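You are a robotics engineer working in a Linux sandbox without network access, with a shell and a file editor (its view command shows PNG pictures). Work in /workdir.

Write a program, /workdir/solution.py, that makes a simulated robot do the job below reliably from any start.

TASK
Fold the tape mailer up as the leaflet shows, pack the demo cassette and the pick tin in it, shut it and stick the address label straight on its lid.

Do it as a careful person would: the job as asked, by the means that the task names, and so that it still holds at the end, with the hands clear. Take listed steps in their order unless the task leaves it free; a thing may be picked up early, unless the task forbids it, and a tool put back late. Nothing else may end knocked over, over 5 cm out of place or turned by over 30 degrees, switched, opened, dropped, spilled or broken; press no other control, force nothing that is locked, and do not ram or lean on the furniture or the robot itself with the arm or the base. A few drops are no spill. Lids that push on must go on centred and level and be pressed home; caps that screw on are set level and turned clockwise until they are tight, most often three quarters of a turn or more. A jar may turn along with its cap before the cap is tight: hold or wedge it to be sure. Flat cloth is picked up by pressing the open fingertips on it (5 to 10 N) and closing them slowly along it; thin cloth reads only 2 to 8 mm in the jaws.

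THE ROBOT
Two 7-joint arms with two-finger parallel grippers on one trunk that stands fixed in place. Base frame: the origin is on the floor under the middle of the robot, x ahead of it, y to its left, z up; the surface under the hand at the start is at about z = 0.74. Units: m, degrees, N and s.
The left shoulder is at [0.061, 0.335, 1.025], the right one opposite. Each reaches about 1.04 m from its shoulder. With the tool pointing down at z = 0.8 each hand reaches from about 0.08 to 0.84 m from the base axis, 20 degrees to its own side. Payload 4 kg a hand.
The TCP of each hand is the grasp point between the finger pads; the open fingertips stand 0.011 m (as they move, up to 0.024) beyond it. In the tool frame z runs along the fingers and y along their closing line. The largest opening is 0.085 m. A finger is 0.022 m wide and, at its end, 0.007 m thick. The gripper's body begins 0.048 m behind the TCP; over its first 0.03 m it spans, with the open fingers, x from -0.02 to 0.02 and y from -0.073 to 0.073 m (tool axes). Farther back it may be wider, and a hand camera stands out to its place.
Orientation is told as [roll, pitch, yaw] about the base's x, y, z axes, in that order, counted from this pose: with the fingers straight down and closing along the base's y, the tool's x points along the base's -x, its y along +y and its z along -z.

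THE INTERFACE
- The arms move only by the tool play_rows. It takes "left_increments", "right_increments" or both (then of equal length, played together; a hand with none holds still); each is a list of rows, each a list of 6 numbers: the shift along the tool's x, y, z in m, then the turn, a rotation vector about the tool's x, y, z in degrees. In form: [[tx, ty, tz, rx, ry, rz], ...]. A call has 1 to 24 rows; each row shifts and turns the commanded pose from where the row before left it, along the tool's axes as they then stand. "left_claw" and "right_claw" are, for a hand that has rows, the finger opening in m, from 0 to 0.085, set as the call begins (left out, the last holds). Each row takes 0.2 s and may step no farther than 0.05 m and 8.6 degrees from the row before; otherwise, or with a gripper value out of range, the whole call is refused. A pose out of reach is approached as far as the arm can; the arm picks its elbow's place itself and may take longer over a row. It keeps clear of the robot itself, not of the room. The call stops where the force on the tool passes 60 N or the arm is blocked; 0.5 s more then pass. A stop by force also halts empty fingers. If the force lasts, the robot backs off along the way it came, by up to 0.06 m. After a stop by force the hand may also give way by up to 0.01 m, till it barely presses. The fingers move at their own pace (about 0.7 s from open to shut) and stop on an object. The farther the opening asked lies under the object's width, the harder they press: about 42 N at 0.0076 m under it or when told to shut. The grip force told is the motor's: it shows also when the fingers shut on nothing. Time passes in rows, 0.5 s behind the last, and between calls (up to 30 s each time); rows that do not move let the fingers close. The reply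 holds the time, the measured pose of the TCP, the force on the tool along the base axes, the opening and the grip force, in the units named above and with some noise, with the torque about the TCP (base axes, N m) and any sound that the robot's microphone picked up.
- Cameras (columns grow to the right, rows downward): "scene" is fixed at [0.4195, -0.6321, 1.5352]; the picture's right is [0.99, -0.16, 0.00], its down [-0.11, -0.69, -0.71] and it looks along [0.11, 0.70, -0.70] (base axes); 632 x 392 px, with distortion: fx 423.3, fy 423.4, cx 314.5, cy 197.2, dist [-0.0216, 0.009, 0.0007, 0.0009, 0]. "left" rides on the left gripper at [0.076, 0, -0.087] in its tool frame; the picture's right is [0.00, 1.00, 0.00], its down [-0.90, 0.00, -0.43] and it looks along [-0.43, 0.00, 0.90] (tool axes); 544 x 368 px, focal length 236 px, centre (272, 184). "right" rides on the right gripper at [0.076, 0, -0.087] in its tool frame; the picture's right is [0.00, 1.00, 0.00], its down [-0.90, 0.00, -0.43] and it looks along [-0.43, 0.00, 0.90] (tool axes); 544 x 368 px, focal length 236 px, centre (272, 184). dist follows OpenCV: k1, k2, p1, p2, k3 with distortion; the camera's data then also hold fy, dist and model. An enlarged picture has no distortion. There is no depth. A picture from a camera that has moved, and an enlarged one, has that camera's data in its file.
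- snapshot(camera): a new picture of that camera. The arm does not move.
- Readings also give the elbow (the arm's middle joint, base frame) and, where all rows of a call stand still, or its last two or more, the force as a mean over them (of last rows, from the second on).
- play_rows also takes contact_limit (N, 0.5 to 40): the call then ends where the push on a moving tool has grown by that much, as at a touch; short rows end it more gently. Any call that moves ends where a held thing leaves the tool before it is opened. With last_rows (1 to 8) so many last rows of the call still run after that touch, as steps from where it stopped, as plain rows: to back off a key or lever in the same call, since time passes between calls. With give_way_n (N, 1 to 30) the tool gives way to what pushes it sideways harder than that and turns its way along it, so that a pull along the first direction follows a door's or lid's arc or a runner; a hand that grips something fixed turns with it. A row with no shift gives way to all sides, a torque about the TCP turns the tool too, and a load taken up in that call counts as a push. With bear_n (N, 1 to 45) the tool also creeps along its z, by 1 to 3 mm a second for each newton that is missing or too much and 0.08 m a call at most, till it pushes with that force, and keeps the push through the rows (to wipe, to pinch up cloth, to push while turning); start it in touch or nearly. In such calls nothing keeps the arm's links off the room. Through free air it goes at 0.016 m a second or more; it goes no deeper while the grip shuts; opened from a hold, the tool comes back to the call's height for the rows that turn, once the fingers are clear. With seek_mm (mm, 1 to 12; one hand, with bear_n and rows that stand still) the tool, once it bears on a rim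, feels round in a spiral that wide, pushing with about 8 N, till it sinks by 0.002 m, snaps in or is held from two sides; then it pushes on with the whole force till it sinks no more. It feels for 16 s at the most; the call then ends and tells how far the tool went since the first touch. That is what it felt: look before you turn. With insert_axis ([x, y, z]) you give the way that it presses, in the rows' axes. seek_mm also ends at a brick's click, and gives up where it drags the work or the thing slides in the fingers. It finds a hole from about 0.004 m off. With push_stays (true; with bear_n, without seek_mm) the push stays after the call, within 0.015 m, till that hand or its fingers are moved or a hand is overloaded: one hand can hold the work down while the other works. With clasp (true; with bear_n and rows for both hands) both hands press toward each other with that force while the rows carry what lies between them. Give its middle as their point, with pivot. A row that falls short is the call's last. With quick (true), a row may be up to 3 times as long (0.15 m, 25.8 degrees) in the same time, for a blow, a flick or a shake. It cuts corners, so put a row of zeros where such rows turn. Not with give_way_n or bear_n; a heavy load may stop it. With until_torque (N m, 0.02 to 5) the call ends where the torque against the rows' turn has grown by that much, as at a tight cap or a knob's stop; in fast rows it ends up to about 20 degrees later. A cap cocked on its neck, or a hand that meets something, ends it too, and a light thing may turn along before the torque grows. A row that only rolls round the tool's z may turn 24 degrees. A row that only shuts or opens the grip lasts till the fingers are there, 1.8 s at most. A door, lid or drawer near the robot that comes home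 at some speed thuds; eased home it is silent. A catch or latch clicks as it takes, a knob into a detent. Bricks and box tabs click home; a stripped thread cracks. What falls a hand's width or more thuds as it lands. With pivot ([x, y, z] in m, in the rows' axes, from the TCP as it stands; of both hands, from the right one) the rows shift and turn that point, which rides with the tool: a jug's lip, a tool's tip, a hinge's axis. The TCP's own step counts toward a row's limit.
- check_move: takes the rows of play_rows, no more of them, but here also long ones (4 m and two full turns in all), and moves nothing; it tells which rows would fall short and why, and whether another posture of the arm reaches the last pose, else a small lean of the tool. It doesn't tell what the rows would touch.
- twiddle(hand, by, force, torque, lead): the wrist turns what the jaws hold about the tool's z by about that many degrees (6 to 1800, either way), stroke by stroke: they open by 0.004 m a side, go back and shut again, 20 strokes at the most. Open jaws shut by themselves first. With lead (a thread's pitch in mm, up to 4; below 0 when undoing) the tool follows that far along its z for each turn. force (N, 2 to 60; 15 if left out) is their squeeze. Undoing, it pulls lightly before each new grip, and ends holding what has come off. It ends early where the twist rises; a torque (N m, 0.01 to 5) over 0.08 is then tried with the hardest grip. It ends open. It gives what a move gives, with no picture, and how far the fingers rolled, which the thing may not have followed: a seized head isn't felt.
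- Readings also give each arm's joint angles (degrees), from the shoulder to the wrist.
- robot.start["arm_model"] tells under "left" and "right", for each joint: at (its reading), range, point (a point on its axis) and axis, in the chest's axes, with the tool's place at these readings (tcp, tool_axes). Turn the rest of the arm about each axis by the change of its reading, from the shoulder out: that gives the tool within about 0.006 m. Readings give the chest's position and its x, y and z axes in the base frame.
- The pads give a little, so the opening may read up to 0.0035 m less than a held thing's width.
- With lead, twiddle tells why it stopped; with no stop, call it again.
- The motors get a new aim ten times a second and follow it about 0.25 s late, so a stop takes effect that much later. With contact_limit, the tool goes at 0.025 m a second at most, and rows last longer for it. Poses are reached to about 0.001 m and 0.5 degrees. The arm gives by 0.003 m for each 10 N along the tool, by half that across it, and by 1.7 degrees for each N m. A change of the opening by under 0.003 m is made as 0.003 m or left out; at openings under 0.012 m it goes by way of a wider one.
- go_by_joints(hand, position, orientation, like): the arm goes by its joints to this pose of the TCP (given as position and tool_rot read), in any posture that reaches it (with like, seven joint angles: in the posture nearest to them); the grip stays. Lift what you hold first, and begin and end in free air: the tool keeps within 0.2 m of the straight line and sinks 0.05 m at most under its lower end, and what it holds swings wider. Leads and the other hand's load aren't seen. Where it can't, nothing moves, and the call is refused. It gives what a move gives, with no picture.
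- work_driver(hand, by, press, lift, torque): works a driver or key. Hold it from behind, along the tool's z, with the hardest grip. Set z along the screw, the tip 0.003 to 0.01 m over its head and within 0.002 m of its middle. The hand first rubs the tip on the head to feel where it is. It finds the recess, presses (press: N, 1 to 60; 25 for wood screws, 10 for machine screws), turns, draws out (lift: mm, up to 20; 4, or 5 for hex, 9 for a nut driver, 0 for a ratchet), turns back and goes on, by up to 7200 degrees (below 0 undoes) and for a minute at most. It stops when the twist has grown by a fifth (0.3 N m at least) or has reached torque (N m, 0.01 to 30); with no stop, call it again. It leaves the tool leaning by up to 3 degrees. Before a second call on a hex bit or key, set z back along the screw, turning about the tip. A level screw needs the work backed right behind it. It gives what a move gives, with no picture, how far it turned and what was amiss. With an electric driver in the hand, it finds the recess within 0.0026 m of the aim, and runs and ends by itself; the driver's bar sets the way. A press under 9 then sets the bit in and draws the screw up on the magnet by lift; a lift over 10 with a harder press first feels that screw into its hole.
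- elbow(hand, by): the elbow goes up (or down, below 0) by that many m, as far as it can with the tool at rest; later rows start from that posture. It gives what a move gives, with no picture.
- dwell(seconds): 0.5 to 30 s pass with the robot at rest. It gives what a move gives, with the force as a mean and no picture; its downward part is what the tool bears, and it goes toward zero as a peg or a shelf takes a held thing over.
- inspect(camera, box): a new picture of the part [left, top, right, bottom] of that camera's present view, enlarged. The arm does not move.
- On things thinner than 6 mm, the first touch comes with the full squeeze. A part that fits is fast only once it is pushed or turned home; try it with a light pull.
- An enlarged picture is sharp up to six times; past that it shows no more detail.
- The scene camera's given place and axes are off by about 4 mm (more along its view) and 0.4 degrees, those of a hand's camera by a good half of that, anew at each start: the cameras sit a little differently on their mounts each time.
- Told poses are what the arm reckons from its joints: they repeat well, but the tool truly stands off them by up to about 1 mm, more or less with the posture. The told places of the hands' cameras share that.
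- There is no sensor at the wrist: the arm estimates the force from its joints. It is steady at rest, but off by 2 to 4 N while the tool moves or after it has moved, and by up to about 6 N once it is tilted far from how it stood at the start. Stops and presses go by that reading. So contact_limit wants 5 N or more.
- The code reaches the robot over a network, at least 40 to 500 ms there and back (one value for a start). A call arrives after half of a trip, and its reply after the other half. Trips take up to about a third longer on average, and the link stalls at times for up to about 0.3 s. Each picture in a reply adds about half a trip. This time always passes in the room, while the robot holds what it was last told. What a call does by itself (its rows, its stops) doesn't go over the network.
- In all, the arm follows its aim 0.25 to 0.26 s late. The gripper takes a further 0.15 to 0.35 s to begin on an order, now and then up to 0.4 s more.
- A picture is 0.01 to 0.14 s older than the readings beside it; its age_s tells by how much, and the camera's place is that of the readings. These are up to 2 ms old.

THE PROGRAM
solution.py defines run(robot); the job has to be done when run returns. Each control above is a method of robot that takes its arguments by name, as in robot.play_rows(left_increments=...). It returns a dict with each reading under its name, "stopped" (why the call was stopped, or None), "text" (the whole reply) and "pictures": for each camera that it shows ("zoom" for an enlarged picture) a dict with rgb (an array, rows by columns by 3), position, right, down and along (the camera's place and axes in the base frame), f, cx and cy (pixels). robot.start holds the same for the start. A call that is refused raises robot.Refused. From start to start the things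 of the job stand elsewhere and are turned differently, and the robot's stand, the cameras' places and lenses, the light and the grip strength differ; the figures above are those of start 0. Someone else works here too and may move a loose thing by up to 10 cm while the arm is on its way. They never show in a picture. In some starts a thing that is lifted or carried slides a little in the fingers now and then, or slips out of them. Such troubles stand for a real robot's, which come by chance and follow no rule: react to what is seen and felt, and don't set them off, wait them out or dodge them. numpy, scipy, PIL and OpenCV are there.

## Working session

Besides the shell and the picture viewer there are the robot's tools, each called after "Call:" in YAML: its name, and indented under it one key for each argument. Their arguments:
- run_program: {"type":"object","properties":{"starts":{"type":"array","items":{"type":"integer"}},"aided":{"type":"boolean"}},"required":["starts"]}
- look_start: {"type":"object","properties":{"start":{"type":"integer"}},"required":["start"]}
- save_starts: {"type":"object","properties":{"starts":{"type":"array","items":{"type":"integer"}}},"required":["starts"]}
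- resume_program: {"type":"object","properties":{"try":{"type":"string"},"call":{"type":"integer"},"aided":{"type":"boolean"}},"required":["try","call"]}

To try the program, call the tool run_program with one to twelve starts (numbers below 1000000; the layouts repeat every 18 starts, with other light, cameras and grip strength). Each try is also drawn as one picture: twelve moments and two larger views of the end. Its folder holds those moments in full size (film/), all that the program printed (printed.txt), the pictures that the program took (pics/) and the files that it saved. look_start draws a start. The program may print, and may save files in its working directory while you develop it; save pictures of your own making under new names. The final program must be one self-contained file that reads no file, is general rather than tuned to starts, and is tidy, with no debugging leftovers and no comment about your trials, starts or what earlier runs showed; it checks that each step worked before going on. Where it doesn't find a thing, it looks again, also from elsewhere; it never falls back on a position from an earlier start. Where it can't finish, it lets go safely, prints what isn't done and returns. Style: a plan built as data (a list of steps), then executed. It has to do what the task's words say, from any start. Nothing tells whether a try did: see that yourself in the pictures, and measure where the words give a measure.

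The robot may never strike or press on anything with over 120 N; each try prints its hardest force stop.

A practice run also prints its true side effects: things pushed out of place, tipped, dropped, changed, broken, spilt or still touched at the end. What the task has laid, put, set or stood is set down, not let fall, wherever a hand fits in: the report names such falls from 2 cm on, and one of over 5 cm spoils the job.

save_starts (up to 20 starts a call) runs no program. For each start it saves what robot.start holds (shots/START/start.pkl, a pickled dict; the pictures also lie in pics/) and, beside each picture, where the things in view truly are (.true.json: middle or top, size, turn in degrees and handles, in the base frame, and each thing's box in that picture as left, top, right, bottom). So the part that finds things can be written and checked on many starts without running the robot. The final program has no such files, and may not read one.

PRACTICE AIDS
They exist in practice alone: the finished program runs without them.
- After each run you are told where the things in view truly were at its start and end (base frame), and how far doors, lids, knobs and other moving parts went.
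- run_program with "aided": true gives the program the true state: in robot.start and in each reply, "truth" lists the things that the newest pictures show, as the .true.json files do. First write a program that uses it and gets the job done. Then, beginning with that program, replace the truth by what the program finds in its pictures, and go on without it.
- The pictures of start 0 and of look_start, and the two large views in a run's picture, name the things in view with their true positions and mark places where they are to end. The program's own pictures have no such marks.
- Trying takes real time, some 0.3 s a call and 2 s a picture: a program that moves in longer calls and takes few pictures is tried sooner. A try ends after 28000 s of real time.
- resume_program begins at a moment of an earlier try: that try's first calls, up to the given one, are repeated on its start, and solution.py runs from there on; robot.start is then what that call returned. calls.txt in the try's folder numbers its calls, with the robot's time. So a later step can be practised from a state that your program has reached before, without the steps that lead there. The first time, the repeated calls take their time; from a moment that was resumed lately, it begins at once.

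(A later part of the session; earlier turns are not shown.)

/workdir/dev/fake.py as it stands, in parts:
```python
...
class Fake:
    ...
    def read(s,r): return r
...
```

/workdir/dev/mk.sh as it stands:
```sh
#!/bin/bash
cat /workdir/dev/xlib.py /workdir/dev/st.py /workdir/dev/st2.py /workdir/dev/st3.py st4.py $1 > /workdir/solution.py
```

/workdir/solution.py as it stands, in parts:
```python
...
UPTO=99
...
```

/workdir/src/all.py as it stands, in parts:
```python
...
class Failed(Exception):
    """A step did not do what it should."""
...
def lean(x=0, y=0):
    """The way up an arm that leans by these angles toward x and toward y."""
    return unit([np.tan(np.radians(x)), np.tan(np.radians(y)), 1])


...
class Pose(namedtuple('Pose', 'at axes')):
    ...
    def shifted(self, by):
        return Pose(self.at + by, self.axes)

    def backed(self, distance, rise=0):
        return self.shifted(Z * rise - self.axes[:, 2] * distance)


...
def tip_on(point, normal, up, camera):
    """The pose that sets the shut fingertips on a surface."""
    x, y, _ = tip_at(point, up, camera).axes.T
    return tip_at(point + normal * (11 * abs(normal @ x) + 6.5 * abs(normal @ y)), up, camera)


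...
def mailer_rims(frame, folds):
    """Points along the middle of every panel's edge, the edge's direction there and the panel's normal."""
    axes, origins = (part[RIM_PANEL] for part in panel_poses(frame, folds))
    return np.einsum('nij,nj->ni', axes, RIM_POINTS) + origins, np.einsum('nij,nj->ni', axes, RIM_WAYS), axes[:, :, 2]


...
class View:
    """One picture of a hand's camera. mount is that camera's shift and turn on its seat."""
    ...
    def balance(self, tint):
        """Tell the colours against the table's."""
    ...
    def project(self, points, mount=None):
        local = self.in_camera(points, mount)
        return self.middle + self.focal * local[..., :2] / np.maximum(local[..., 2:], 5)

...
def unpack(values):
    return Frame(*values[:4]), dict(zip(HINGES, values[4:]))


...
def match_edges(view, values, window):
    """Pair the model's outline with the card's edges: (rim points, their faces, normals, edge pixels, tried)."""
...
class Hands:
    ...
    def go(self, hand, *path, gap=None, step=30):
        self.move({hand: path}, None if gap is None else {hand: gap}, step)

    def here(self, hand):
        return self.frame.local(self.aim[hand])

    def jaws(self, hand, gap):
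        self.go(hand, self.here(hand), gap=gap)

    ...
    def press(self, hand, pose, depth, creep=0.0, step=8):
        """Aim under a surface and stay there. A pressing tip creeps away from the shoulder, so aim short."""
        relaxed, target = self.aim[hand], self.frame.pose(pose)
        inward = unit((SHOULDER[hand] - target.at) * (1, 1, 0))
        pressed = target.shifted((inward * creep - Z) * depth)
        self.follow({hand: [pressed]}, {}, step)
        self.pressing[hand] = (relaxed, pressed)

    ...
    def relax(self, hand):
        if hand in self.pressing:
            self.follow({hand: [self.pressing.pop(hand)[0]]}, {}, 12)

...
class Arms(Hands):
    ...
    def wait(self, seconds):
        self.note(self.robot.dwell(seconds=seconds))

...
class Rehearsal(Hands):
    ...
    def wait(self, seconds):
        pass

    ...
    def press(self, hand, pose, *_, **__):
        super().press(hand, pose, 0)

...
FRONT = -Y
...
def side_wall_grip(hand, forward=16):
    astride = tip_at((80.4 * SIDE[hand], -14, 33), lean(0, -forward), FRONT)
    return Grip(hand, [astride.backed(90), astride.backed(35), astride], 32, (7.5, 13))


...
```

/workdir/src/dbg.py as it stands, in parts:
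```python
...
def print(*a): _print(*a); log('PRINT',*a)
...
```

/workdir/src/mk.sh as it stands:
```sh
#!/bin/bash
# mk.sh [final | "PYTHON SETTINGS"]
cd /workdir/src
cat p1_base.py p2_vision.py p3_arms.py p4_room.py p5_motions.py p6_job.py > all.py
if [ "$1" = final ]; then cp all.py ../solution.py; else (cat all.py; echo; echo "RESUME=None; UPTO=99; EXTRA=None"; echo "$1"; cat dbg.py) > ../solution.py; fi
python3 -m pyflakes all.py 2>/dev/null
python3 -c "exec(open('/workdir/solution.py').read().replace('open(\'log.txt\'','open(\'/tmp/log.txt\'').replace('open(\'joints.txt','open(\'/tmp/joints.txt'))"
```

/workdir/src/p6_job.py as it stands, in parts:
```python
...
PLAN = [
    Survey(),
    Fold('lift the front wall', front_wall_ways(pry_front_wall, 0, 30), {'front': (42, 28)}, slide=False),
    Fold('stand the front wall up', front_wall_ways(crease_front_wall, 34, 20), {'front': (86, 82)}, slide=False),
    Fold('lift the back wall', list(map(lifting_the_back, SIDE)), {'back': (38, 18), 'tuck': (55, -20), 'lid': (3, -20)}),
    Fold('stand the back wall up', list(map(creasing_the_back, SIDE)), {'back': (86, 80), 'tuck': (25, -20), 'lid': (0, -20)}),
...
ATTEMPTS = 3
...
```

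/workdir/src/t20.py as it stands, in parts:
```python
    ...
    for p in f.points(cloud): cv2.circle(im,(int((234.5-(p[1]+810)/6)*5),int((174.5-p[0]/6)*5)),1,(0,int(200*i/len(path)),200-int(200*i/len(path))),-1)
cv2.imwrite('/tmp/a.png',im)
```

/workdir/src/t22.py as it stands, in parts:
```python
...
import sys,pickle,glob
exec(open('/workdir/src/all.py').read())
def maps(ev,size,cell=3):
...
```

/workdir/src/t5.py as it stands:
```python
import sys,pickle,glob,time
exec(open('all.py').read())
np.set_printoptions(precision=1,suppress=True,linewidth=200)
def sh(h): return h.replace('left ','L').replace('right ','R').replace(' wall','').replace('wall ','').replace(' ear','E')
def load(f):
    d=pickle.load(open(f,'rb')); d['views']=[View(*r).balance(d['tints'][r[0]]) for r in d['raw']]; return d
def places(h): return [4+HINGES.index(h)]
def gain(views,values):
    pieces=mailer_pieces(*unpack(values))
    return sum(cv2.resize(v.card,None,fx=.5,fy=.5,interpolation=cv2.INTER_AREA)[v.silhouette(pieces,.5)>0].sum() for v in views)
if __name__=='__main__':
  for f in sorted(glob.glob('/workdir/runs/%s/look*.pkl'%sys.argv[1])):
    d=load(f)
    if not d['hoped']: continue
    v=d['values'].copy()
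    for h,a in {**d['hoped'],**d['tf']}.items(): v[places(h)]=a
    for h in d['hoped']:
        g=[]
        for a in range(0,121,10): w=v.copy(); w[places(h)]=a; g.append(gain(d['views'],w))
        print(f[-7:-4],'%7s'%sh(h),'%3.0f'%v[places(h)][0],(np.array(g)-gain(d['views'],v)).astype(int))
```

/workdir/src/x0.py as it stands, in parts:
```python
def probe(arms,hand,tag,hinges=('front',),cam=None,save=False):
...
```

```bash
cd /workdir/src; cat x0.py x2.py; grep STEP ../runs/094_start67/log.txt | cut -c1-70 | tail -6; grep -v "give\|ARMS" ../runs/094_start53/log.txt | tail -8 | cut -c1-250; grep -v "give\|ARMS" ../runs/094_start60/log.txt | sed -n 16,22p | cut -c1-150; cd ../runs/094_start60;  python3 - <<'P'
import pickle,glob,numpy as np
for f in sorted(glob.glob('look*.pkl'))[:9]:
    d=pickle.load(open(f,'rb')); t=d['truth']
    print(f,[(n,np.round(np.array(t[n]['centre'][:2])*1000).tolist(),round(t[n]['yaw'])) for n in('order board','demo cassette') if n in t])
P
cd /workdir/src; python3 t20.py 094_start60 3 712 132 90 | cut -c1-700
```

```text
def probe(arms,hand,tag,hinges=('front',),cam=None,save=False):
    if isinstance(arms,Rehearsal): return
    _S['fresh']={}
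    for c in ([cam] if cam else SIDE):
        r=arms.robot.snapshot(camera=c); im=r['pictures'][c]['rgb']
    tf=_true_folds(); m=_S['fresh'].get('tape mailer'); out=[]
    for h in ([hand] if hand else SIDE):
        q=arms.measured(h); tip=(q.at+q.axes[:,2]*tip_length(arms.width(h))-arms.frame.origin)@arms.frame.axes
        out+=[h[0],tip,'F',np.round(arms.force(h)@arms.frame.axes).astype(int),'w%.1f'%arms.width(h)]
    log(*[' '.join(str(x).split()) for x in ['P',tag,*out,[round(tf[h]) if h in tf else '?' for h in hinges],'' if m is None else ((np.array(m['centre'])*1000-arms.frame.origin)@arms.frame.axes)[:2]]])
RESUME=[('089_start36',6),('089_start43',8)]; UPTO=None; ATTEMPTS=1
_go=Hands.go
def _g(s,hand,*path,gap=None,step=30):
    fr=sys._getframe(1).f_code.co_name; H='left' if RESUME[1]==6 else 'right'
    _go(s,hand,*path,gap=gap,step=step)
    if isinstance(s,Arms) and fr in('click_side','bear','work','roll_side') and not s.clicked and _S.setdefault('np',0)<22: _S['np']+=1; probe(s,H,'%s%d'%(fr[0],sys._getframe(1).f_lineno),(H+' outer wall',H+' wall top',H+' inner wall','front','back',H+' front ear',H+' back ear'),cam='scene')
Hands.go=_g
STEP 8 roll the right side over its ears call 223 t=360/913
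STEP 9 pack the cassette call 272 t=429/1160
STEP 10 pack the pick tin call 298 t=466/1268
STEP 11 turn the left wing in call 315 t=488/1316
STEP 12 turn the right wing in call 333 t=510/1378
STEP 13 bend the tuck flap call 351 t=532/1447
   width left 3.2
   TEXT 177 stopped in row 4 (left hand): the held thing left the tool; the commanded pose is now the measured one
   hold r F [ 0.3  0.3 27.2] aim off [ -4.1   4.7 -17.9]
   TEXT 184 heard: click
   hold r F [ 0.3 -0.4 32.3] aim off [ -5.8   4.9 -22.9]
  look#17 c197 q0.57 (487 61 91) err [0.6 0.1] 0.3 front=75/? back=86/? lid=1/-1 LfrontE=84/89 LbackE=86/89 Louter=89/90 Ltop=90/84 Linner=91/95 Lwing=4/1 RfrontE=0/-7 RbackE=-3/-8
PRINT Gave up (the mailer was not made out). Not done: roll the left side over its ears; turn the right ears in; roll the right side over its ears; pack the cassette; pack the pick tin; turn the left wing in; turn the right wing in; bend the tuck fla
END call 197 real 741
  look#8 c55 q0.76 (625 95 -91) err [-0.7  0.7] -0.6 front=83/83 LfrontE=-1/-9 RfrontE=-1/-9
STEP 3 lift the back wall call 55 t=76/192
  slide to [712.  132.  741.1] 90.0
   width left 3.2
  look#9 c64 q0.91 (688 119 84) err [ 1.2 -0.7] -0.1 front=82/? LfrontE=-0/-9 RfrontE=-1/-9
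   width left 2.9
  look#10 c72 q0.91 (712 132 90) err [ 0.4 -1.1] 0.1 front=83/83 LfrontE=-0/-9 RfrontE=-1/-9
look004.pkl [('order board', [552.0, 363.0], -95), ('demo cassette', [581.0, 360.0], -95)]
look005.pkl [('demo cassette', [581.0, 360.0], -95)]
look006.pkl [('order board', [552.0, 363.0], -95), ('demo cassette', [582.0, 360.0], -95)]
look007.pkl [('demo cassette', [582.0, 360.0], -95)]
look008.pkl [('order board', [552.0, 363.0], -95), ('demo cassette', [582.0, 360.0], -95)]
look009.pkl [('demo cassette', [499.0, 329.0], -142)]
look010.pkl [('demo cassette', [499.0, 329.0], -142)]
look011.pkl [('demo cassette', [499.0, 329.0], -142)]
look012.pkl [('demo cassette', [499.0, 329.0], -142)]
(625 95 269 -5) (612 82 269 -3) (600 74 272 5) (590 72 276 9) (581 73 281 9) (575 76 287 10) (573 79 293 15) (574 79 298 21) (580 76 304 27) (587 71 309 33) (594 65 314 33) (601 56 318 35) (607 46 323 45) (609 36 327 48) (610 26 332 44) (610 17 337 37) (610 9 343 39) (610 1 348 39) (610 -5 353 34) (610 -9 359 39) (610 -10 365 43) (609 -9 371 41) (607 -6 377 34) (604 -0 382 33) (602 7 387 37) (601 15 392 39) (601 24 398 45) (602 32 403 39) (604 42 408 37) (609 52 412 37) (615 62 416 33) (623 71 421 34) (631 79 425 27) (641 86 430 27) (652 91 434 27) (664 97 437 27) (676 106 441 24) (687 116 444 21) (698 125 447 22) (712 132 450 27) 
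```

```bash
cd /workdir/src; cat t7.py; cat > t23.py <<'P'
# overlay of a look's fit: green agreeing, red tried and not agreeing
import sys,pickle
exec(open('/workdir/src/all.py').read())
d=pickle.load(open('/workdir/runs/%s/look%03d.pkl'%(sys.argv[1],int(sys.argv[2])),'rb'))
views=[View(*r).balance(d['tints'][r[0]]) for r in d['raw']]; v=d['values']; ims=[]
for w,r in zip(views,d['raw']):
    im=cv2.resize(r[1]['rgb'][:,:,::-1],None,fx=1.2,fy=1.2)
    ch,faces,across,edges,tried=match_edges(w,v,3); P,_,N=mailer_rims(*unpack(v)); px=w.project(P)
    for p in px: cv2.circle(im,tuple(np.clip(np.round((p+.5)*1.2),-9,2000).astype(int).tolist()),0,(255,0,0))
    e=np.sum((w.project(P[ch]+N[ch]*faces[:,None])-edges)*across,1)
    for p,x in zip(edges,e): cv2.circle(im,tuple(np.round((p+.5)*1.2).astype(int).tolist()),1,(0,200,0) if abs(x)<1.2 else (0,0,255),-1)
    cv2.putText(im,'%d/%d/%d'%((abs(e)<1.2).sum(),len(e),tried),(5,20),0,.6,(0,0,255)); ims.append(im)
n=int(sys.argv[3]) if len(sys.argv)>3 else 4
cv2.imwrite('/tmp/a.png',np.vstack([np.hstack(ims[i:i+2]) for i in range(0,min(n,len(ims)),2)]))
P
python3 t23.py 094_start53 17
```

```text
# replay the logged looks through the present Job.look
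exec(open('t5.py').read().split("if __name__")[0])
for f in sorted(sum((glob.glob('/workdir/runs/%s/look*.pkl'%a) for a in sys.argv[1:]),[])):
    d=load(f)
    if not d['hoped']: continue
    job=Job.__new__(Job); job.arms=type('A',(),{})(); job.believe(d['before']); vs=list(d['views']); job.views_of_mailer=lambda b:[vs.pop(0),vs.pop(0)] if vs else []
    t=time.time()
    try: job.look(d['hoped'])
    except Failed: print(f,'FAILED'); continue
    print(f[14:-4],'%.1fs'%(time.time()-t),job.mailer.origin[:2]-d['values'][:2],' '.join('%s=%.0f/%.0f'%(sh(h),job.folds[h],d['tf'].get(h,np.nan)) for h in d['hoped']))
```

View /tmp/a.png

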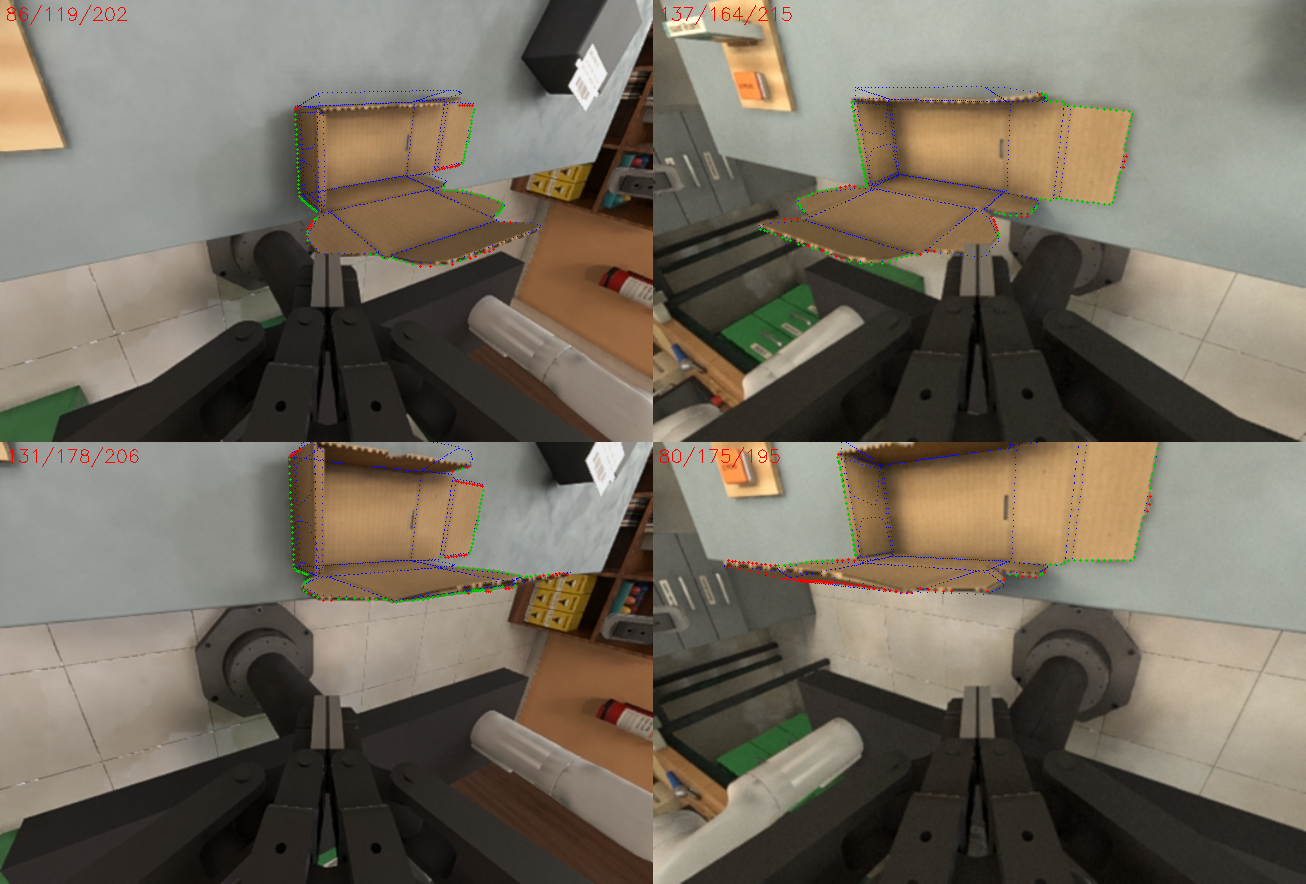

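```bash
cd /workdir/src; cat > x4.py <<'P'
RESUME=('094_start67',12); UPTO=None; ATTEMPTS=1
def _exp(job):
    a=job.arms; a.frame=job.mailer; h='left'; s=1; H=('left outer wall','left wall top','left inner wall')
    def pr(t): probe(a,h,t,H,cam='scene')
    def lev(d,fw=16,x=79.5):
        on=tip_on(np.array([x*s,-14,56.]),Z,lean(0,-fw),FRONT)
        a.go(h,on.backed(90),on.shifted(Z*8),gap=0,step=40); a.press(h,on,d,creep=.35,step=6); a.wait(.5); pr('press%d'%d); a.relax(h); a.go(h,on.backed(90)); pr('after')
    def grip(tag,gap=0,down=6):
        g=side_wall_grip(h); a.go(h,*g.way_in,gap=32,step=40); a.jaws(h,gap); a.wait(.5); pr(tag+' shut')
        a.press(h,a.here(h),down,step=5); a.wait(.5); pr(tag+' down'); a.relax(h); a.jaws(h,32); a.go(h,*g.way_in[::-1]); pr(tag+' off')
    pr('start')
    for d in(4,8,12): lev(d)
    grip('full'); grip('gentle',8); grip('deep',0,20); lev(12); grip('full'); lev(16)
    raise Failed('stop')
PLAN[12].attempt=_exp; PLAN[12].done=lambda job:True
P
./mk.sh "$(cat x0.py x4.py)"
```

```text
(no output)
```

Call:
resume_program:
  try: "094_start67"
  call: 333
  aided: true

```text
start 67: the program ran to its end; ended at 586 s after 81 calls; force stops 0; side effects: none; picture: runs/095_start67/film.png
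truly, at the start (base frame, m): tape mailer middle [0.628, -0.043, 0.741], turned -22.0 degrees; demo cassette middle [0.564, 0.286, 0.786], turned -143.0 degrees; tape mailer inside top [0.629, -0.039, 0.743], turned -22.0 degrees; pick tin middle [0.522, 0.342, 0.76], turned -143.0 degrees; address label middle [0.56, -0.225, 0.816], turned -106.0 degrees; label feeder middle [0.613, -0.24, 0.777], turned -106.0 degrees; tape mailer left front ear middle [0.506, -0.075, 0.741], turned to -0.0 degrees (shut 90.0, open 0.0); tape mailer front wall middle [0.599, -0.113, 0.741], turned to 0.0 degrees (shut 90.0, open 0.0); tape mailer right front ear middle [0.693, -0.15, 0.741], turned to -0.0 degrees (shut 90.0, open 0.0); tape mailer left outer wall middle [0.525, -0.001, 0.741], turned to -0.0 degrees (shut 90.0, open 0.0); tape mailer left wall top middle [0.496, 0.01, 0.741], turned to -0.0 degrees (shut 90.0, open 0.0); tape mailer left inner wall middle [0.468, 0.021, 0.741], turned to -0.0 degrees (shut 90.0, open 0.0); tape mailer right outer wall middle [0.731, -0.084, 0.741], turned to -0.0 degrees (shut 90.0, open 0.0); tape mailer left back ear middle [0.562, 0.064, 0.741], turned to 0.0 degrees (shut 90.0, open 0.0); tape mailer back wall middle [0.656, 0.028, 0.741], turned to -0.0 degrees (shut 90.0, open 0.0); order board middle [0.546, 0.31, 0.751], turned -143.0 degrees
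truly, at the end (base frame, m): tape mailer middle [0.492, 0.02, 0.741], turned 90.0 degrees; demo cassette middle [0.482, 0.024, 0.751], turned -91.0 degrees; tape mailer inside top [0.488, 0.02, 0.743], turned 90.0 degrees; pick tin middle [0.49, 0.018, 0.769], turned 179.0 degrees; address label middle [0.56, -0.225, 0.816], turned -106.0 degrees; tape mailer left lid wing middle [0.441, -0.071, 0.844], turned to 0.2 degrees (shut 90.0, open 0.0); tape mailer tuck flap middle [0.447, 0.02, 0.914], turned to 18.4 degrees (shut 90.0, open 0.0); tape mailer right lid wing middle [0.462, 0.093, 0.845], turned to 86.8 degrees (shut 90.0, open 0.0); tape mailer lid middle [0.441, 0.02, 0.844], turned to -1.1 degrees (shut 90.0, open 0.0); tape mailer left wall top middle [0.491, -0.06, 0.796], turned to 91.0 degrees (shut 90.0, open 0.0); tape mailer right wall top middle [0.493, 0.1, 0.796], turned to 92.7 degrees (shut 90.0, open 0.0); tape mailer left back ear middle [0.463, -0.06, 0.768], turned to 89.4 degrees (shut 90.0, open 0.0); tape mailer left outer wall middle [0.491, -0.063, 0.769], turned to 89.5 degrees (shut 90.0, open 0.0); tape mailer left inner wall middle [0.491, -0.056, 0.77], turned to 88.2 degrees (shut 90.0, open 0.0); tape mailer right front ear middle [0.521, 0.1, 0.768], turned to 89.4 degrees (shut 90.0, open 0.0); tape mailer right inner wall middle [0.493, 0.096, 0.77], turned to 86.6 degrees (shut 90.0, open 0.0)
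truly, parts that move: tape mailer left front ear turns from 90 (shut) to 0 (open) degrees: -0 at the start, -26.5 to 159.6 on the way, 89.4 at the end; tape mailer front wall turns from 90 (shut) to 0 (open) degrees: 0 at the start, 0 to 145.9 on the way, 89.5 at the end; tape mailer right front ear turns from 90 (shut) to 0 (open) degrees: -0 at the start, -26.5 to 148.7 on the way, 89.4 at the end; tape mailer left outer wall turns from 90 (shut) to 0 (open) degrees: -0 at the start, -0.6 to 90.5 on the way, 89.5 at the end; tape mailer left wall top turns from 90 (shut) to 0 (open) degrees: -0 at the start, -0 to 94.6 on the way, 91 at the end; tape mailer left inner wall turns from 90 (shut) to 0 (open) degrees: -0 at the start, -0 to 137.2 on the way, 88.2 at the end; tape mailer right outer wall turns from 90 (shut) to 0 (open) degrees: -0 at the start, -0.2 to 90.6 on the way, 89.5 at the end; tape mailer left back ear turns from 90 (shut) to 0 (open) degrees: 0 at the start, -22.2 to 161.8 on the way, 89.4 at the end
turn the right wing in: stop
Gave up (practice stop). Not done: bend the tuck flap; shut the lid; stick the label on
```

```bash
cd /workdir; grep "^P \|TEXT" runs/095_start67/log.txt | cut -c1-130; python3 - <<'P'
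import glob,numpy as np
for f in sorted(glob.glob('/workdir/runs/094*/joints.txt')):
    L=[l.split() for l in open(f)]; A=np.array([list(map(int,l[3:])) for l in L]); o=f[14:25]
    for h,k in(('L',0),('R',13)):
        q=A[6:,k:k+7]; o+=' %s j1 %d..%d j2 %d j3 %d..%d j5 %d..%d j6 %d..%d j7 %d..%d'%(h,q[:,0].min(),q[:,0].max(),q[:,1].min(),q[:,2].min(),q[:,2].max(),q[:,4].min(),q[:,4].max(),q[:,5].min(),q[:,5].max(),q[:,6].min(),q[:,6].max())
    print(o,[l[0] for l in L if l[1]=='go_by_joints'])
P
```

```text
P start l [150.1 91.6 200. ] F [0 0 1] w0.0 [90, 72, 106] [ 0.2 -0.1]
P press4 l [ 78.4 -13.2 61.5] F [ 0 2 12] w0.0 [90, 74, 105] [ 0.2 -0.1]
P after l [ 79.2 -38.8 145.5] F [ 1 -2 1] w0.0 [90, 74, 105] [ 0.2 -0.1]
P press8 l [ 78.2 -13.4 60.2] F [ 0 2 17] w0.0 [90, 88, 93] [ 1.2 -0.1]
P after l [ 78.9 -38.7 144.8] F [ 1 -1 1] w0.0 [90, 87, 92] [ 1.2 -0.1]
P press12 l [ 78.7 -12.6 59.6] F [ 1 3 23] w0.0 [90, 94, 86] [ 1.2 -0.1]
P after l [ 79.3 -39.1 145. ] F [ 0 -1 1] w0.0 [90, 93, 87] [ 1.2 -0.1]
P full shut l [ 80. -13.4 32.2] F [0 0 1] w9.6 [90, 93, 88] [-0.8 -0.1]
P full down l [ 79.5 -14.1 32. ] F [ 3 2 11] w9.6 [90, 93, 88] [-0.8 -1.1]
P full off l [ 79.6 -39.3 120.3] F [2 0 1] w32.4 [90, 91, 88] [-0.8 -0.1]
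P gentle shut l [ 79.4 -13.6 32.2] F [1 0 1] w9.6 [90, 91, 90] [-0.8 -0.1]
P gentle down l [ 79.3 -13.7 32.2] F [ 2 2 12] w9.6 [90, 91, 90] [-0.8 -0.1]
P gentle off l [ 79.5 -38.3 120.1] F [1 1 1] w31.6 [90, 90, 90] [-1.8 -0.1]
P deep shut l [ 80. -14. 32.5] F [ 1 -2 -1] w9.6 [90, 90, 91] [-0.8 -0.1]
P deep down l [ 79.6 -14.3 32.3] F [ 6 7 35] w9.6 [90, 91, 90] [-0.8 -1.1]
P deep off l [ 79.5 -38.8 120.6] F [ 1 0 -1] w32.4 [90, 90, 89] [-0.8 -0.1]
P press12 l [ 78.2 -12.7 59.8] F [ 1 1 24] w0.0 [90, 93, 87] [-0.8 -0.1]
P after l [ 78.8 -38. 144.7] F [ 0 -1 0] w0.0 [90, 92, 87] [-0.8 -0.1]
P full shut l [ 80.1 -13.6 32.4] F [ 1 -1 1] w9.6 [90, 92, 88] [-0.8 -0.1]
P full down l [ 80. -13.6 32.3] F [ 2 2 12] w9.6 [90, 92, 88] [-0.8 -0.1]
P full off l [ 79.7 -38.8 120.6] F [1 2 1] w32.4 [90, 91, 89] [-0.8 -0.1]
P press16 l [ 78.7 -12.1 59.4] F [ 1 3 31] w0.0 [90, 94, 86] [-0.8 -0.1]
P after l [ 79. -38.7 144.1] F [ 1 -1 0] w0.0 [90, 93, 87] [-0.8 -0.1]
094_start46 L j1 -42..40 j2 12 j3 -38..24 j5 -60..26 j6 15..107 j7 -96..104 R j1 -25..82 j2 11 j3 -50..32 j5 -39..25 j6 18..118 j7 -131..66 []
094_start52 L j1 -63..59 j2 -9 j3 -65..34 j5 -68..41 j6 12..102 j7 -110..108 R j1 -58..92 j2 -5 j3 -50..70 j5 -112..29 j6 3..102 j7 -101..114 ['2']
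094_start53 L j1 -41..60 j2 12 j3 -54..32 j5 -61..12 j6 19..105 j7 -116..110 R j1 -36..55 j2 22 j3 -73..23 j5 -28..41 j6 0..94 j7 -40..68 ['2']
094_start55 L j1 -50..40 j2 8 j3 -75..-1 j5 -26..64 j6 -5..100 j7 -88..64 R j1 -61..86 j2 6 j3 -61..56 j5 -76..7 j6 -23..115 j7 -111..83 []
094_start56 L j1 -64..80 j2 4 j3 -49..74 j5 -96..15 j6 3..100 j7 -100..151 R j1 -37..94 j2 3 j3 -59..65 j5 -110..8 j6 -8..105 j7 -102..94 []
094_start58 L j1 -28..72 j2 -4 j3 -64..43 j5 -111..21 j6 -6..106 j7 -56..96 R j1 -81..62 j2 6 j3 -75..28 j5 -42..28 j6 2..89 j7 -138..59 []
094_start59 L j1 -33..87 j2 1 j3 -26..77 j5 -76..5 j6 9..103 j7 -79..145 R j1 -33..88 j2 -1 j3 -58..67 j5 -141..-1 j6 -6..104 j7 -104..120 []
094_start60 L j1 -37..72 j2 5 j3 -29..67 j5 -88..1 j6 19..108 j7 -98..134 R j1 -45..85 j2 9 j3 -60..55 j5 -79..7 j6 -14..103 j7 -99..67 []
094_start61 L j1 -59..61 j2 -1 j3 -66..36 j5 -58..78 j6 -6..98 j7 -125..74 R j1 -51..87 j2 -4 j3 -29..64 j5 -112..4 j6 23..105 j7 -104..105 ['2']
094_start62 L j1 -31..45 j2 11 j3 -45..50 j5 -86..24 j6 20..111 j7 -98..124 R j1 -48..92 j2 12 j3 -44..67 j5 -119..51 j6 20..115 j7 -109..115 []
094_start66 L j1 -50..73 j2 -4 j3 -74..34 j5 -84..85 j6 -16..102 j7 -119..76 R j1 -13..52 j2 8 j3 -33..28 j5 -123..5 j6 25..105 j7 -92..76 ['2']
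094_start67 L j1 -41..71 j2 8 j3 -54..55 j5 -87..6 j6 7..105 j7 -108..118 R j1 -60..65 j2 18 j3 -82..40 j5 -31..43 j6 -25..99 j7 -78..71 []
```

```bash
cd /workdir/src; ls; wc -l p*.py; cat mk.sh; cat p1_base.py
```

```text
REF
all.py
data.py
dbg.py
dryshow.py
e_survey.py
ed.py
mk.sh
p1_base.py
p2_vision.py
p3_arms.py
p4_room.py
p5_motions.py
p6_job.py
sim.py
t1.py
t10.py
t11.py
t12.py
t13.py
t14.py
t15.py
t16.py
t17.py
t18.py
t19.py
t2.py
t20.py
t21.py
t22.py
t23.py
t3.py
t4.py
t5.py
t6.py
t7.py
t8.py
t9.py
x0.py
x1.py
x2.py
x3.py
x4.py
  264 p1_base.py
  264 p2_vision.py
  246 p3_arms.py
  121 p4_room.py
  434 p5_motions.py
  459 p6_job.py
 1788 total
#!/bin/bash
# mk.sh [final | "PYTHON SETTINGS"]
cd /workdir/src
cat p1_base.py p2_vision.py p3_arms.py p4_room.py p5_motions.py p6_job.py > all.py
if [ "$1" = final ]; then cp all.py ../solution.py; else (cat all.py; echo; echo "RESUME=None; UPTO=99; EXTRA=None"; echo "$1"; cat dbg.py) > ../solution.py; fi
python3 -m pyflakes all.py 2>/dev/null
python3 -c "exec(open('/workdir/solution.py').read().replace('open(\'log.txt\'','open(\'/tmp/log.txt\'').replace('open(\'joints.txt','open(\'/tmp/joints.txt'))"
"""Fold the tape mailer, pack it, shut it and stick the label on.

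Lengths are in mm and angles in degrees. The mailer's frame lies on the table under the middle of
its base, with y toward the lid. Every motion is written in that frame (or in the frame of the thing
that is picked up), rehearsed to find a spot on the table where it is in reach and clear of
everything, played, and then checked with the hands' cameras. The plan is the list PLAN at the end.
"""
import contextlib
import itertools
import re
from collections import namedtuple
from functools import lru_cache, partial

import cv2
import numpy as np
from scipy import ndimage, optimize, sparse, spatial
from scipy.spatial.transform import Rotation

X, Y, Z = np.eye(3)
SIDE = {'left': 1, 'right': -1}
OTHER = {'left': 'right', 'right': 'left'}
SHOULDER = {hand: np.array([61.0, 335.0 * s, 1025.0]) for hand, s in SIDE.items()}
WRIST = 309.0                    # from the TCP back to the middle of the wrist
REACH = (265.0, 730.0)           # from the shoulder to the middle of the wrist
TWIST = 150.0                    # of the camera, from the line shoulder to hand
TABLE_HEIGHT = 740.0             # nominal; measured at the start


class Failed(Exception):
    """A step did not do what it should."""


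# ------------------------------------------------------------------------------------- geometry

def cos(angle):
    return np.cos(np.radians(angle))


def sin(angle):
    return np.sin(np.radians(angle))


def wrap(angle):
    return (angle + 180) % 360 - 180


def unit(vector):
    return np.asarray(vector, float) / np.linalg.norm(vector)


def turn(axis, angle):
    return Rotation.from_rotvec(unit(axis) * np.radians(angle)).as_matrix()


def heading(vector):
    return np.degrees(np.arctan2(vector[..., 1], vector[..., 0]))


def level(angle):
    return np.array([cos(angle), sin(angle), 0.0])


def lean(x=0, y=0):
    """The way up an arm that leans by these angles toward x and toward y."""
    return unit([np.tan(np.radians(x)), np.tan(np.radians(y)), 1])


def tilted(toward, angle):
    return unit(toward) * sin(angle) + Z * cos(angle)


def rectangle(length, width):
    return np.array([(1, 1), (-1, 1), (-1, -1), (1, -1)]) * (length / 2, width / 2)


def along_outline(corners, spacing):
    """Points along a closed polygon, and the direction of the side that each lies on."""
    points, directions = [], []
    for a, b in zip(corners, np.roll(corners, -1, axis=0)):
        n = max(1, int(np.linalg.norm(b - a) / spacing))
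        points += [a + (b - a) * (k + 0.5) / n for k in range(n)]
        directions += [unit(b - a)] * n
    return np.array(points), np.array(directions)


class Pose(namedtuple('Pose', 'at axes')):
    """The TCP's place and the tool's axes (columns)."""

    def shifted(self, by):
        return Pose(self.at + by, self.axes)

    def backed(self, distance, rise=0):
        return self.shifted(Z * rise - self.axes[:, 2] * distance)


class Frame:
    """A level frame in the base frame."""

    def __init__(self, x, y, z, yaw):
        self.origin, self.yaw = np.array([x, y, z], float), float(yaw)
        self.axes = np.column_stack([level(yaw), level(yaw + 90), Z])

    def points(self, local):
        return np.asarray(local) @ self.axes.T + self.origin

    def pose(self, local):
        return Pose(self.points(local.at), self.axes @ local.axes)

    def local(self, pose):
        return Pose((pose.at - self.origin) @ self.axes, self.axes.T @ pose.axes)


BASE = Frame(0, 0, 0, 0)


# ----------------------------------------------------------------------------------------- hand

TIP_CORNERS = np.array([(8, 6.5, 0), (11, 6.5, -4), (11, 13, -6.5)])


def tip_length(gap):
    """How far the fingertips stand beyond the TCP at this opening."""
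    return np.interp(gap, [0, 20, 40, 60, 75, 85], [24, 23.5, 21.8, 18.5, 14.5, 11])


def tip_at(point, up, camera, gap=0, finger=None):
    """The pose that has the middle of the fingertips (or the pad on the side `finger`) at point."""
    z = -unit(up)
    x = unit(camera - z * np.dot(camera, z))
    y = np.cross(z, x)
    at = np.asarray(point, float) - z * tip_length(gap)
    if finger is not None:
        at -= y * np.sign(y @ finger) * gap / 2
    return Pose(at, np.column_stack([x, y, z]))


def tip_on(point, normal, up, camera):
    """The pose that sets the shut fingertips on a surface."""
    x, y, _ = tip_at(point, up, camera).axes.T
    return tip_at(point + normal * (11 * abs(normal @ x) + 6.5 * abs(normal @ y)), up, camera)


def tip_against(point, normal, up, camera, gap=0, finger=None):
    """The pose that puts the shut fingertips, or one finger, against card whose middle is at point."""
    axes = tip_at(point, up, camera).axes
    x, y, z = -normal @ axes
    across = abs(y) if finger is None else max(np.sign(axes[:, 1] @ finger) * y, 0)
    return tip_at(point + normal * (max(TIP_CORNERS @ [abs(x), across, z]) + CARD / 2), up, camera, gap, finger)


def block(xs, ys, zs):
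    return np.array(list(itertools.product(xs, ys, zs)), float)


@lru_cache(None)
def hand_pieces(gap):
    """The hand and wrist as convex pieces, in the tool's axes."""
    tip, pad, knuckle = tip_length(gap), gap / 2, (61 + gap / 7, -64 + gap / 8.5)
    pieces = [block((-20, 20), (-41, 41), (-103, -48)), block((62, 97), (-21, 21), (-116, -84)),
              block((-52, -30), (-20, 20), (-121, -84)), block((30, 77), (-46, 46), (-166, -140)),
              np.array([level(a) * r + Z * z for a in range(0, 360, 45) for r, z in ((38, -95), (46, -140), (46, -340))])]
    for s in (1, -1):
        pieces.append(np.vstack([block((-11, 11), (s * pad, s * (pad + 6.5)), [tip]),
                                 block((-11, 11), (s * pad, s * (pad + 13)), (tip - 7, tip - 40))]))
        pieces.append(np.vstack([block((-13, 13), (s * pad, s * (pad + 13)), [tip - 40]),
                                 block((-20, 20), (s * 10, s * knuckle[0]), (knuckle[1], knuckle[1] - 10))]))
    return pieces


def thinned(points, cell):
    """The first point in each cell."""
    return points[np.unique(np.round(points / cell) @ (1, 1e3, 1e6), return_index=True)[1]]


@lru_cache(None)
def hand_cloud(gap):
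    lines = [np.linspace(a, b, int(np.linalg.norm(b - a) / 6) + 2)
             for piece in hand_pieces(gap) for a, b in itertools.combinations(piece, 2)]
    return thinned(np.vstack(hand_pieces(gap) + lines), 16)


@lru_cache(None)
def hand_tree(gap):
    return spatial.cKDTree(hand_cloud(gap))


def reach_margin(hand, wrists, cameras):
    """How far (mm) the arm is from its limits, for wrist middles and camera directions in the base frame."""
    arm = wrists - SHOULDER[hand]
    length = np.linalg.norm(arm, axis=-1)
    twist = np.abs(wrap(heading(cameras) - heading(arm)))
    return np.minimum(np.minimum(length - REACH[0], REACH[1] - length), 3 * (TWIST - twist))


def ease(hand, pose):
    """The same for a pose in the base frame, with room to lift."""
    return reach_margin(hand, pose.backed(WRIST, 20).at, pose.axes[:, 0])


# --------------------------------------------------------------------------------------- mailer

CARD = 2.5
Panel = namedtuple('Panel', 'parent hinge outward outline')


def mirrored(half):
    return np.array(half + [(-x, y) for x, y in reversed(half)], float)


def mailer_panels():
    """The blank as it lies flat; a parent comes before the panels that hang on it."""
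    panels = {
        'base': Panel(None, None, None, rectangle(167, 98)),
        'front': Panel('base', -49, -Y, mirrored([(80.5, -104.3), (80.5, -49)])),
        'back': Panel('base', 49, Y, mirrored([(80.5, 49), (80.5, 104)])),
        'lid': Panel('back', 104, Y, mirrored([(72.2, 104), (72.2, 198.6)])),
        'tuck': Panel('lid', 198.6, Y, mirrored([(67.5, 198.6), (67.5, 228), (66, 236), (62, 242), (56, 246), (48, 247.6)]))}
    ear = np.array([(80, 52), (121, 52), (125, 56.5), (125, 86), (100, 101), (80, 102)])
    one_side = {
        'front ear': ('front', 80, ear * (1, -1)),
        'back ear': ('back', 80, ear),
        'outer wall': ('base', 83.5, [(83.5, 49), (89, 50.5), (138.6, 50.5), (138.6, -50.5), (89, -50.5), (83.5, -49)]),
        'wall top': ('outer wall', 138.6, [(138.6, 46.5), (145.2, 46.5), (145.2, -46.5), (138.6, -46.5)]),
        'inner wall': ('wall top', 145.2, [(145.2, 46.5), (198, 43.5), (198, -43.5), (145.2, -46.5)]),
        'wing': ('lid', 72.2, [(72.2, 106.5), (86, 111), (92, 115), (118, 147), (118, 176), (72.2, 192)])}
    for hand, s in SIDE.items():
        for name, (parent, hinge, outline) in one_side.items():
            parent = f'{hand} {parent}' if parent in one_side else parent
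            panels[f'{hand} {name}'] = Panel(parent, s * hinge, s * X, np.array(outline) * (s, 1))
    return panels


PANELS = mailer_panels()      # 'left' and 'right' are the robot's, with the lid toward it
HINGES = list(PANELS)[1:]
RIMS = [along_outline(panel.outline, 5) for panel in PANELS.values()]
RIM_PANEL = np.concatenate([[k] * len(points) for k, (points, _) in enumerate(RIMS)])
RIM_POINTS, RIM_WAYS = (np.pad(np.vstack(part), ((0, 0), (0, 1))) for part in zip(*RIMS))


def panel_poses(frame, folds):
    """For each panel, the axes and origin that take its flat outline to where it is at these folds."""
    poses = {'base': (frame.axes, frame.points(Z * CARD / 2))}
    for name in HINGES:
        parent, hinge, out, _ = PANELS[name]
        c, s = cos(folds[name]), sin(folds[name])
        fold = np.eye(3) + np.outer(out * (c - 1) + Z * s, out) + np.outer(Z * (c - 1) - out * s, Z)
        pivot = np.abs(out) * hinge
        axes, origin = poses[parent]
        poses[name] = (axes @ fold, origin + axes @ (pivot - fold @ pivot))
    return [np.array(part) for part in zip(*poses.values())]


def mailer_rims(frame, folds):
    """Points along the middle of every panel's edge, the edge's direction there and the panel's normal."""
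    axes, origins = (part[RIM_PANEL] for part in panel_poses(frame, folds))
    return np.einsum('nij,nj->ni', axes, RIM_POINTS) + origins, np.einsum('nij,nj->ni', axes, RIM_WAYS), axes[:, :, 2]


def mailer_pieces(frame, folds):
    """The corners of each panel, with its thickness."""
    return [np.vstack([panel.outline @ axes[:, :2].T + origin + axes[:, 2] * s * CARD / 2 for s in (1, -1)])
            for panel, axes, origin in zip(PANELS.values(), *panel_poses(frame, folds))]
```

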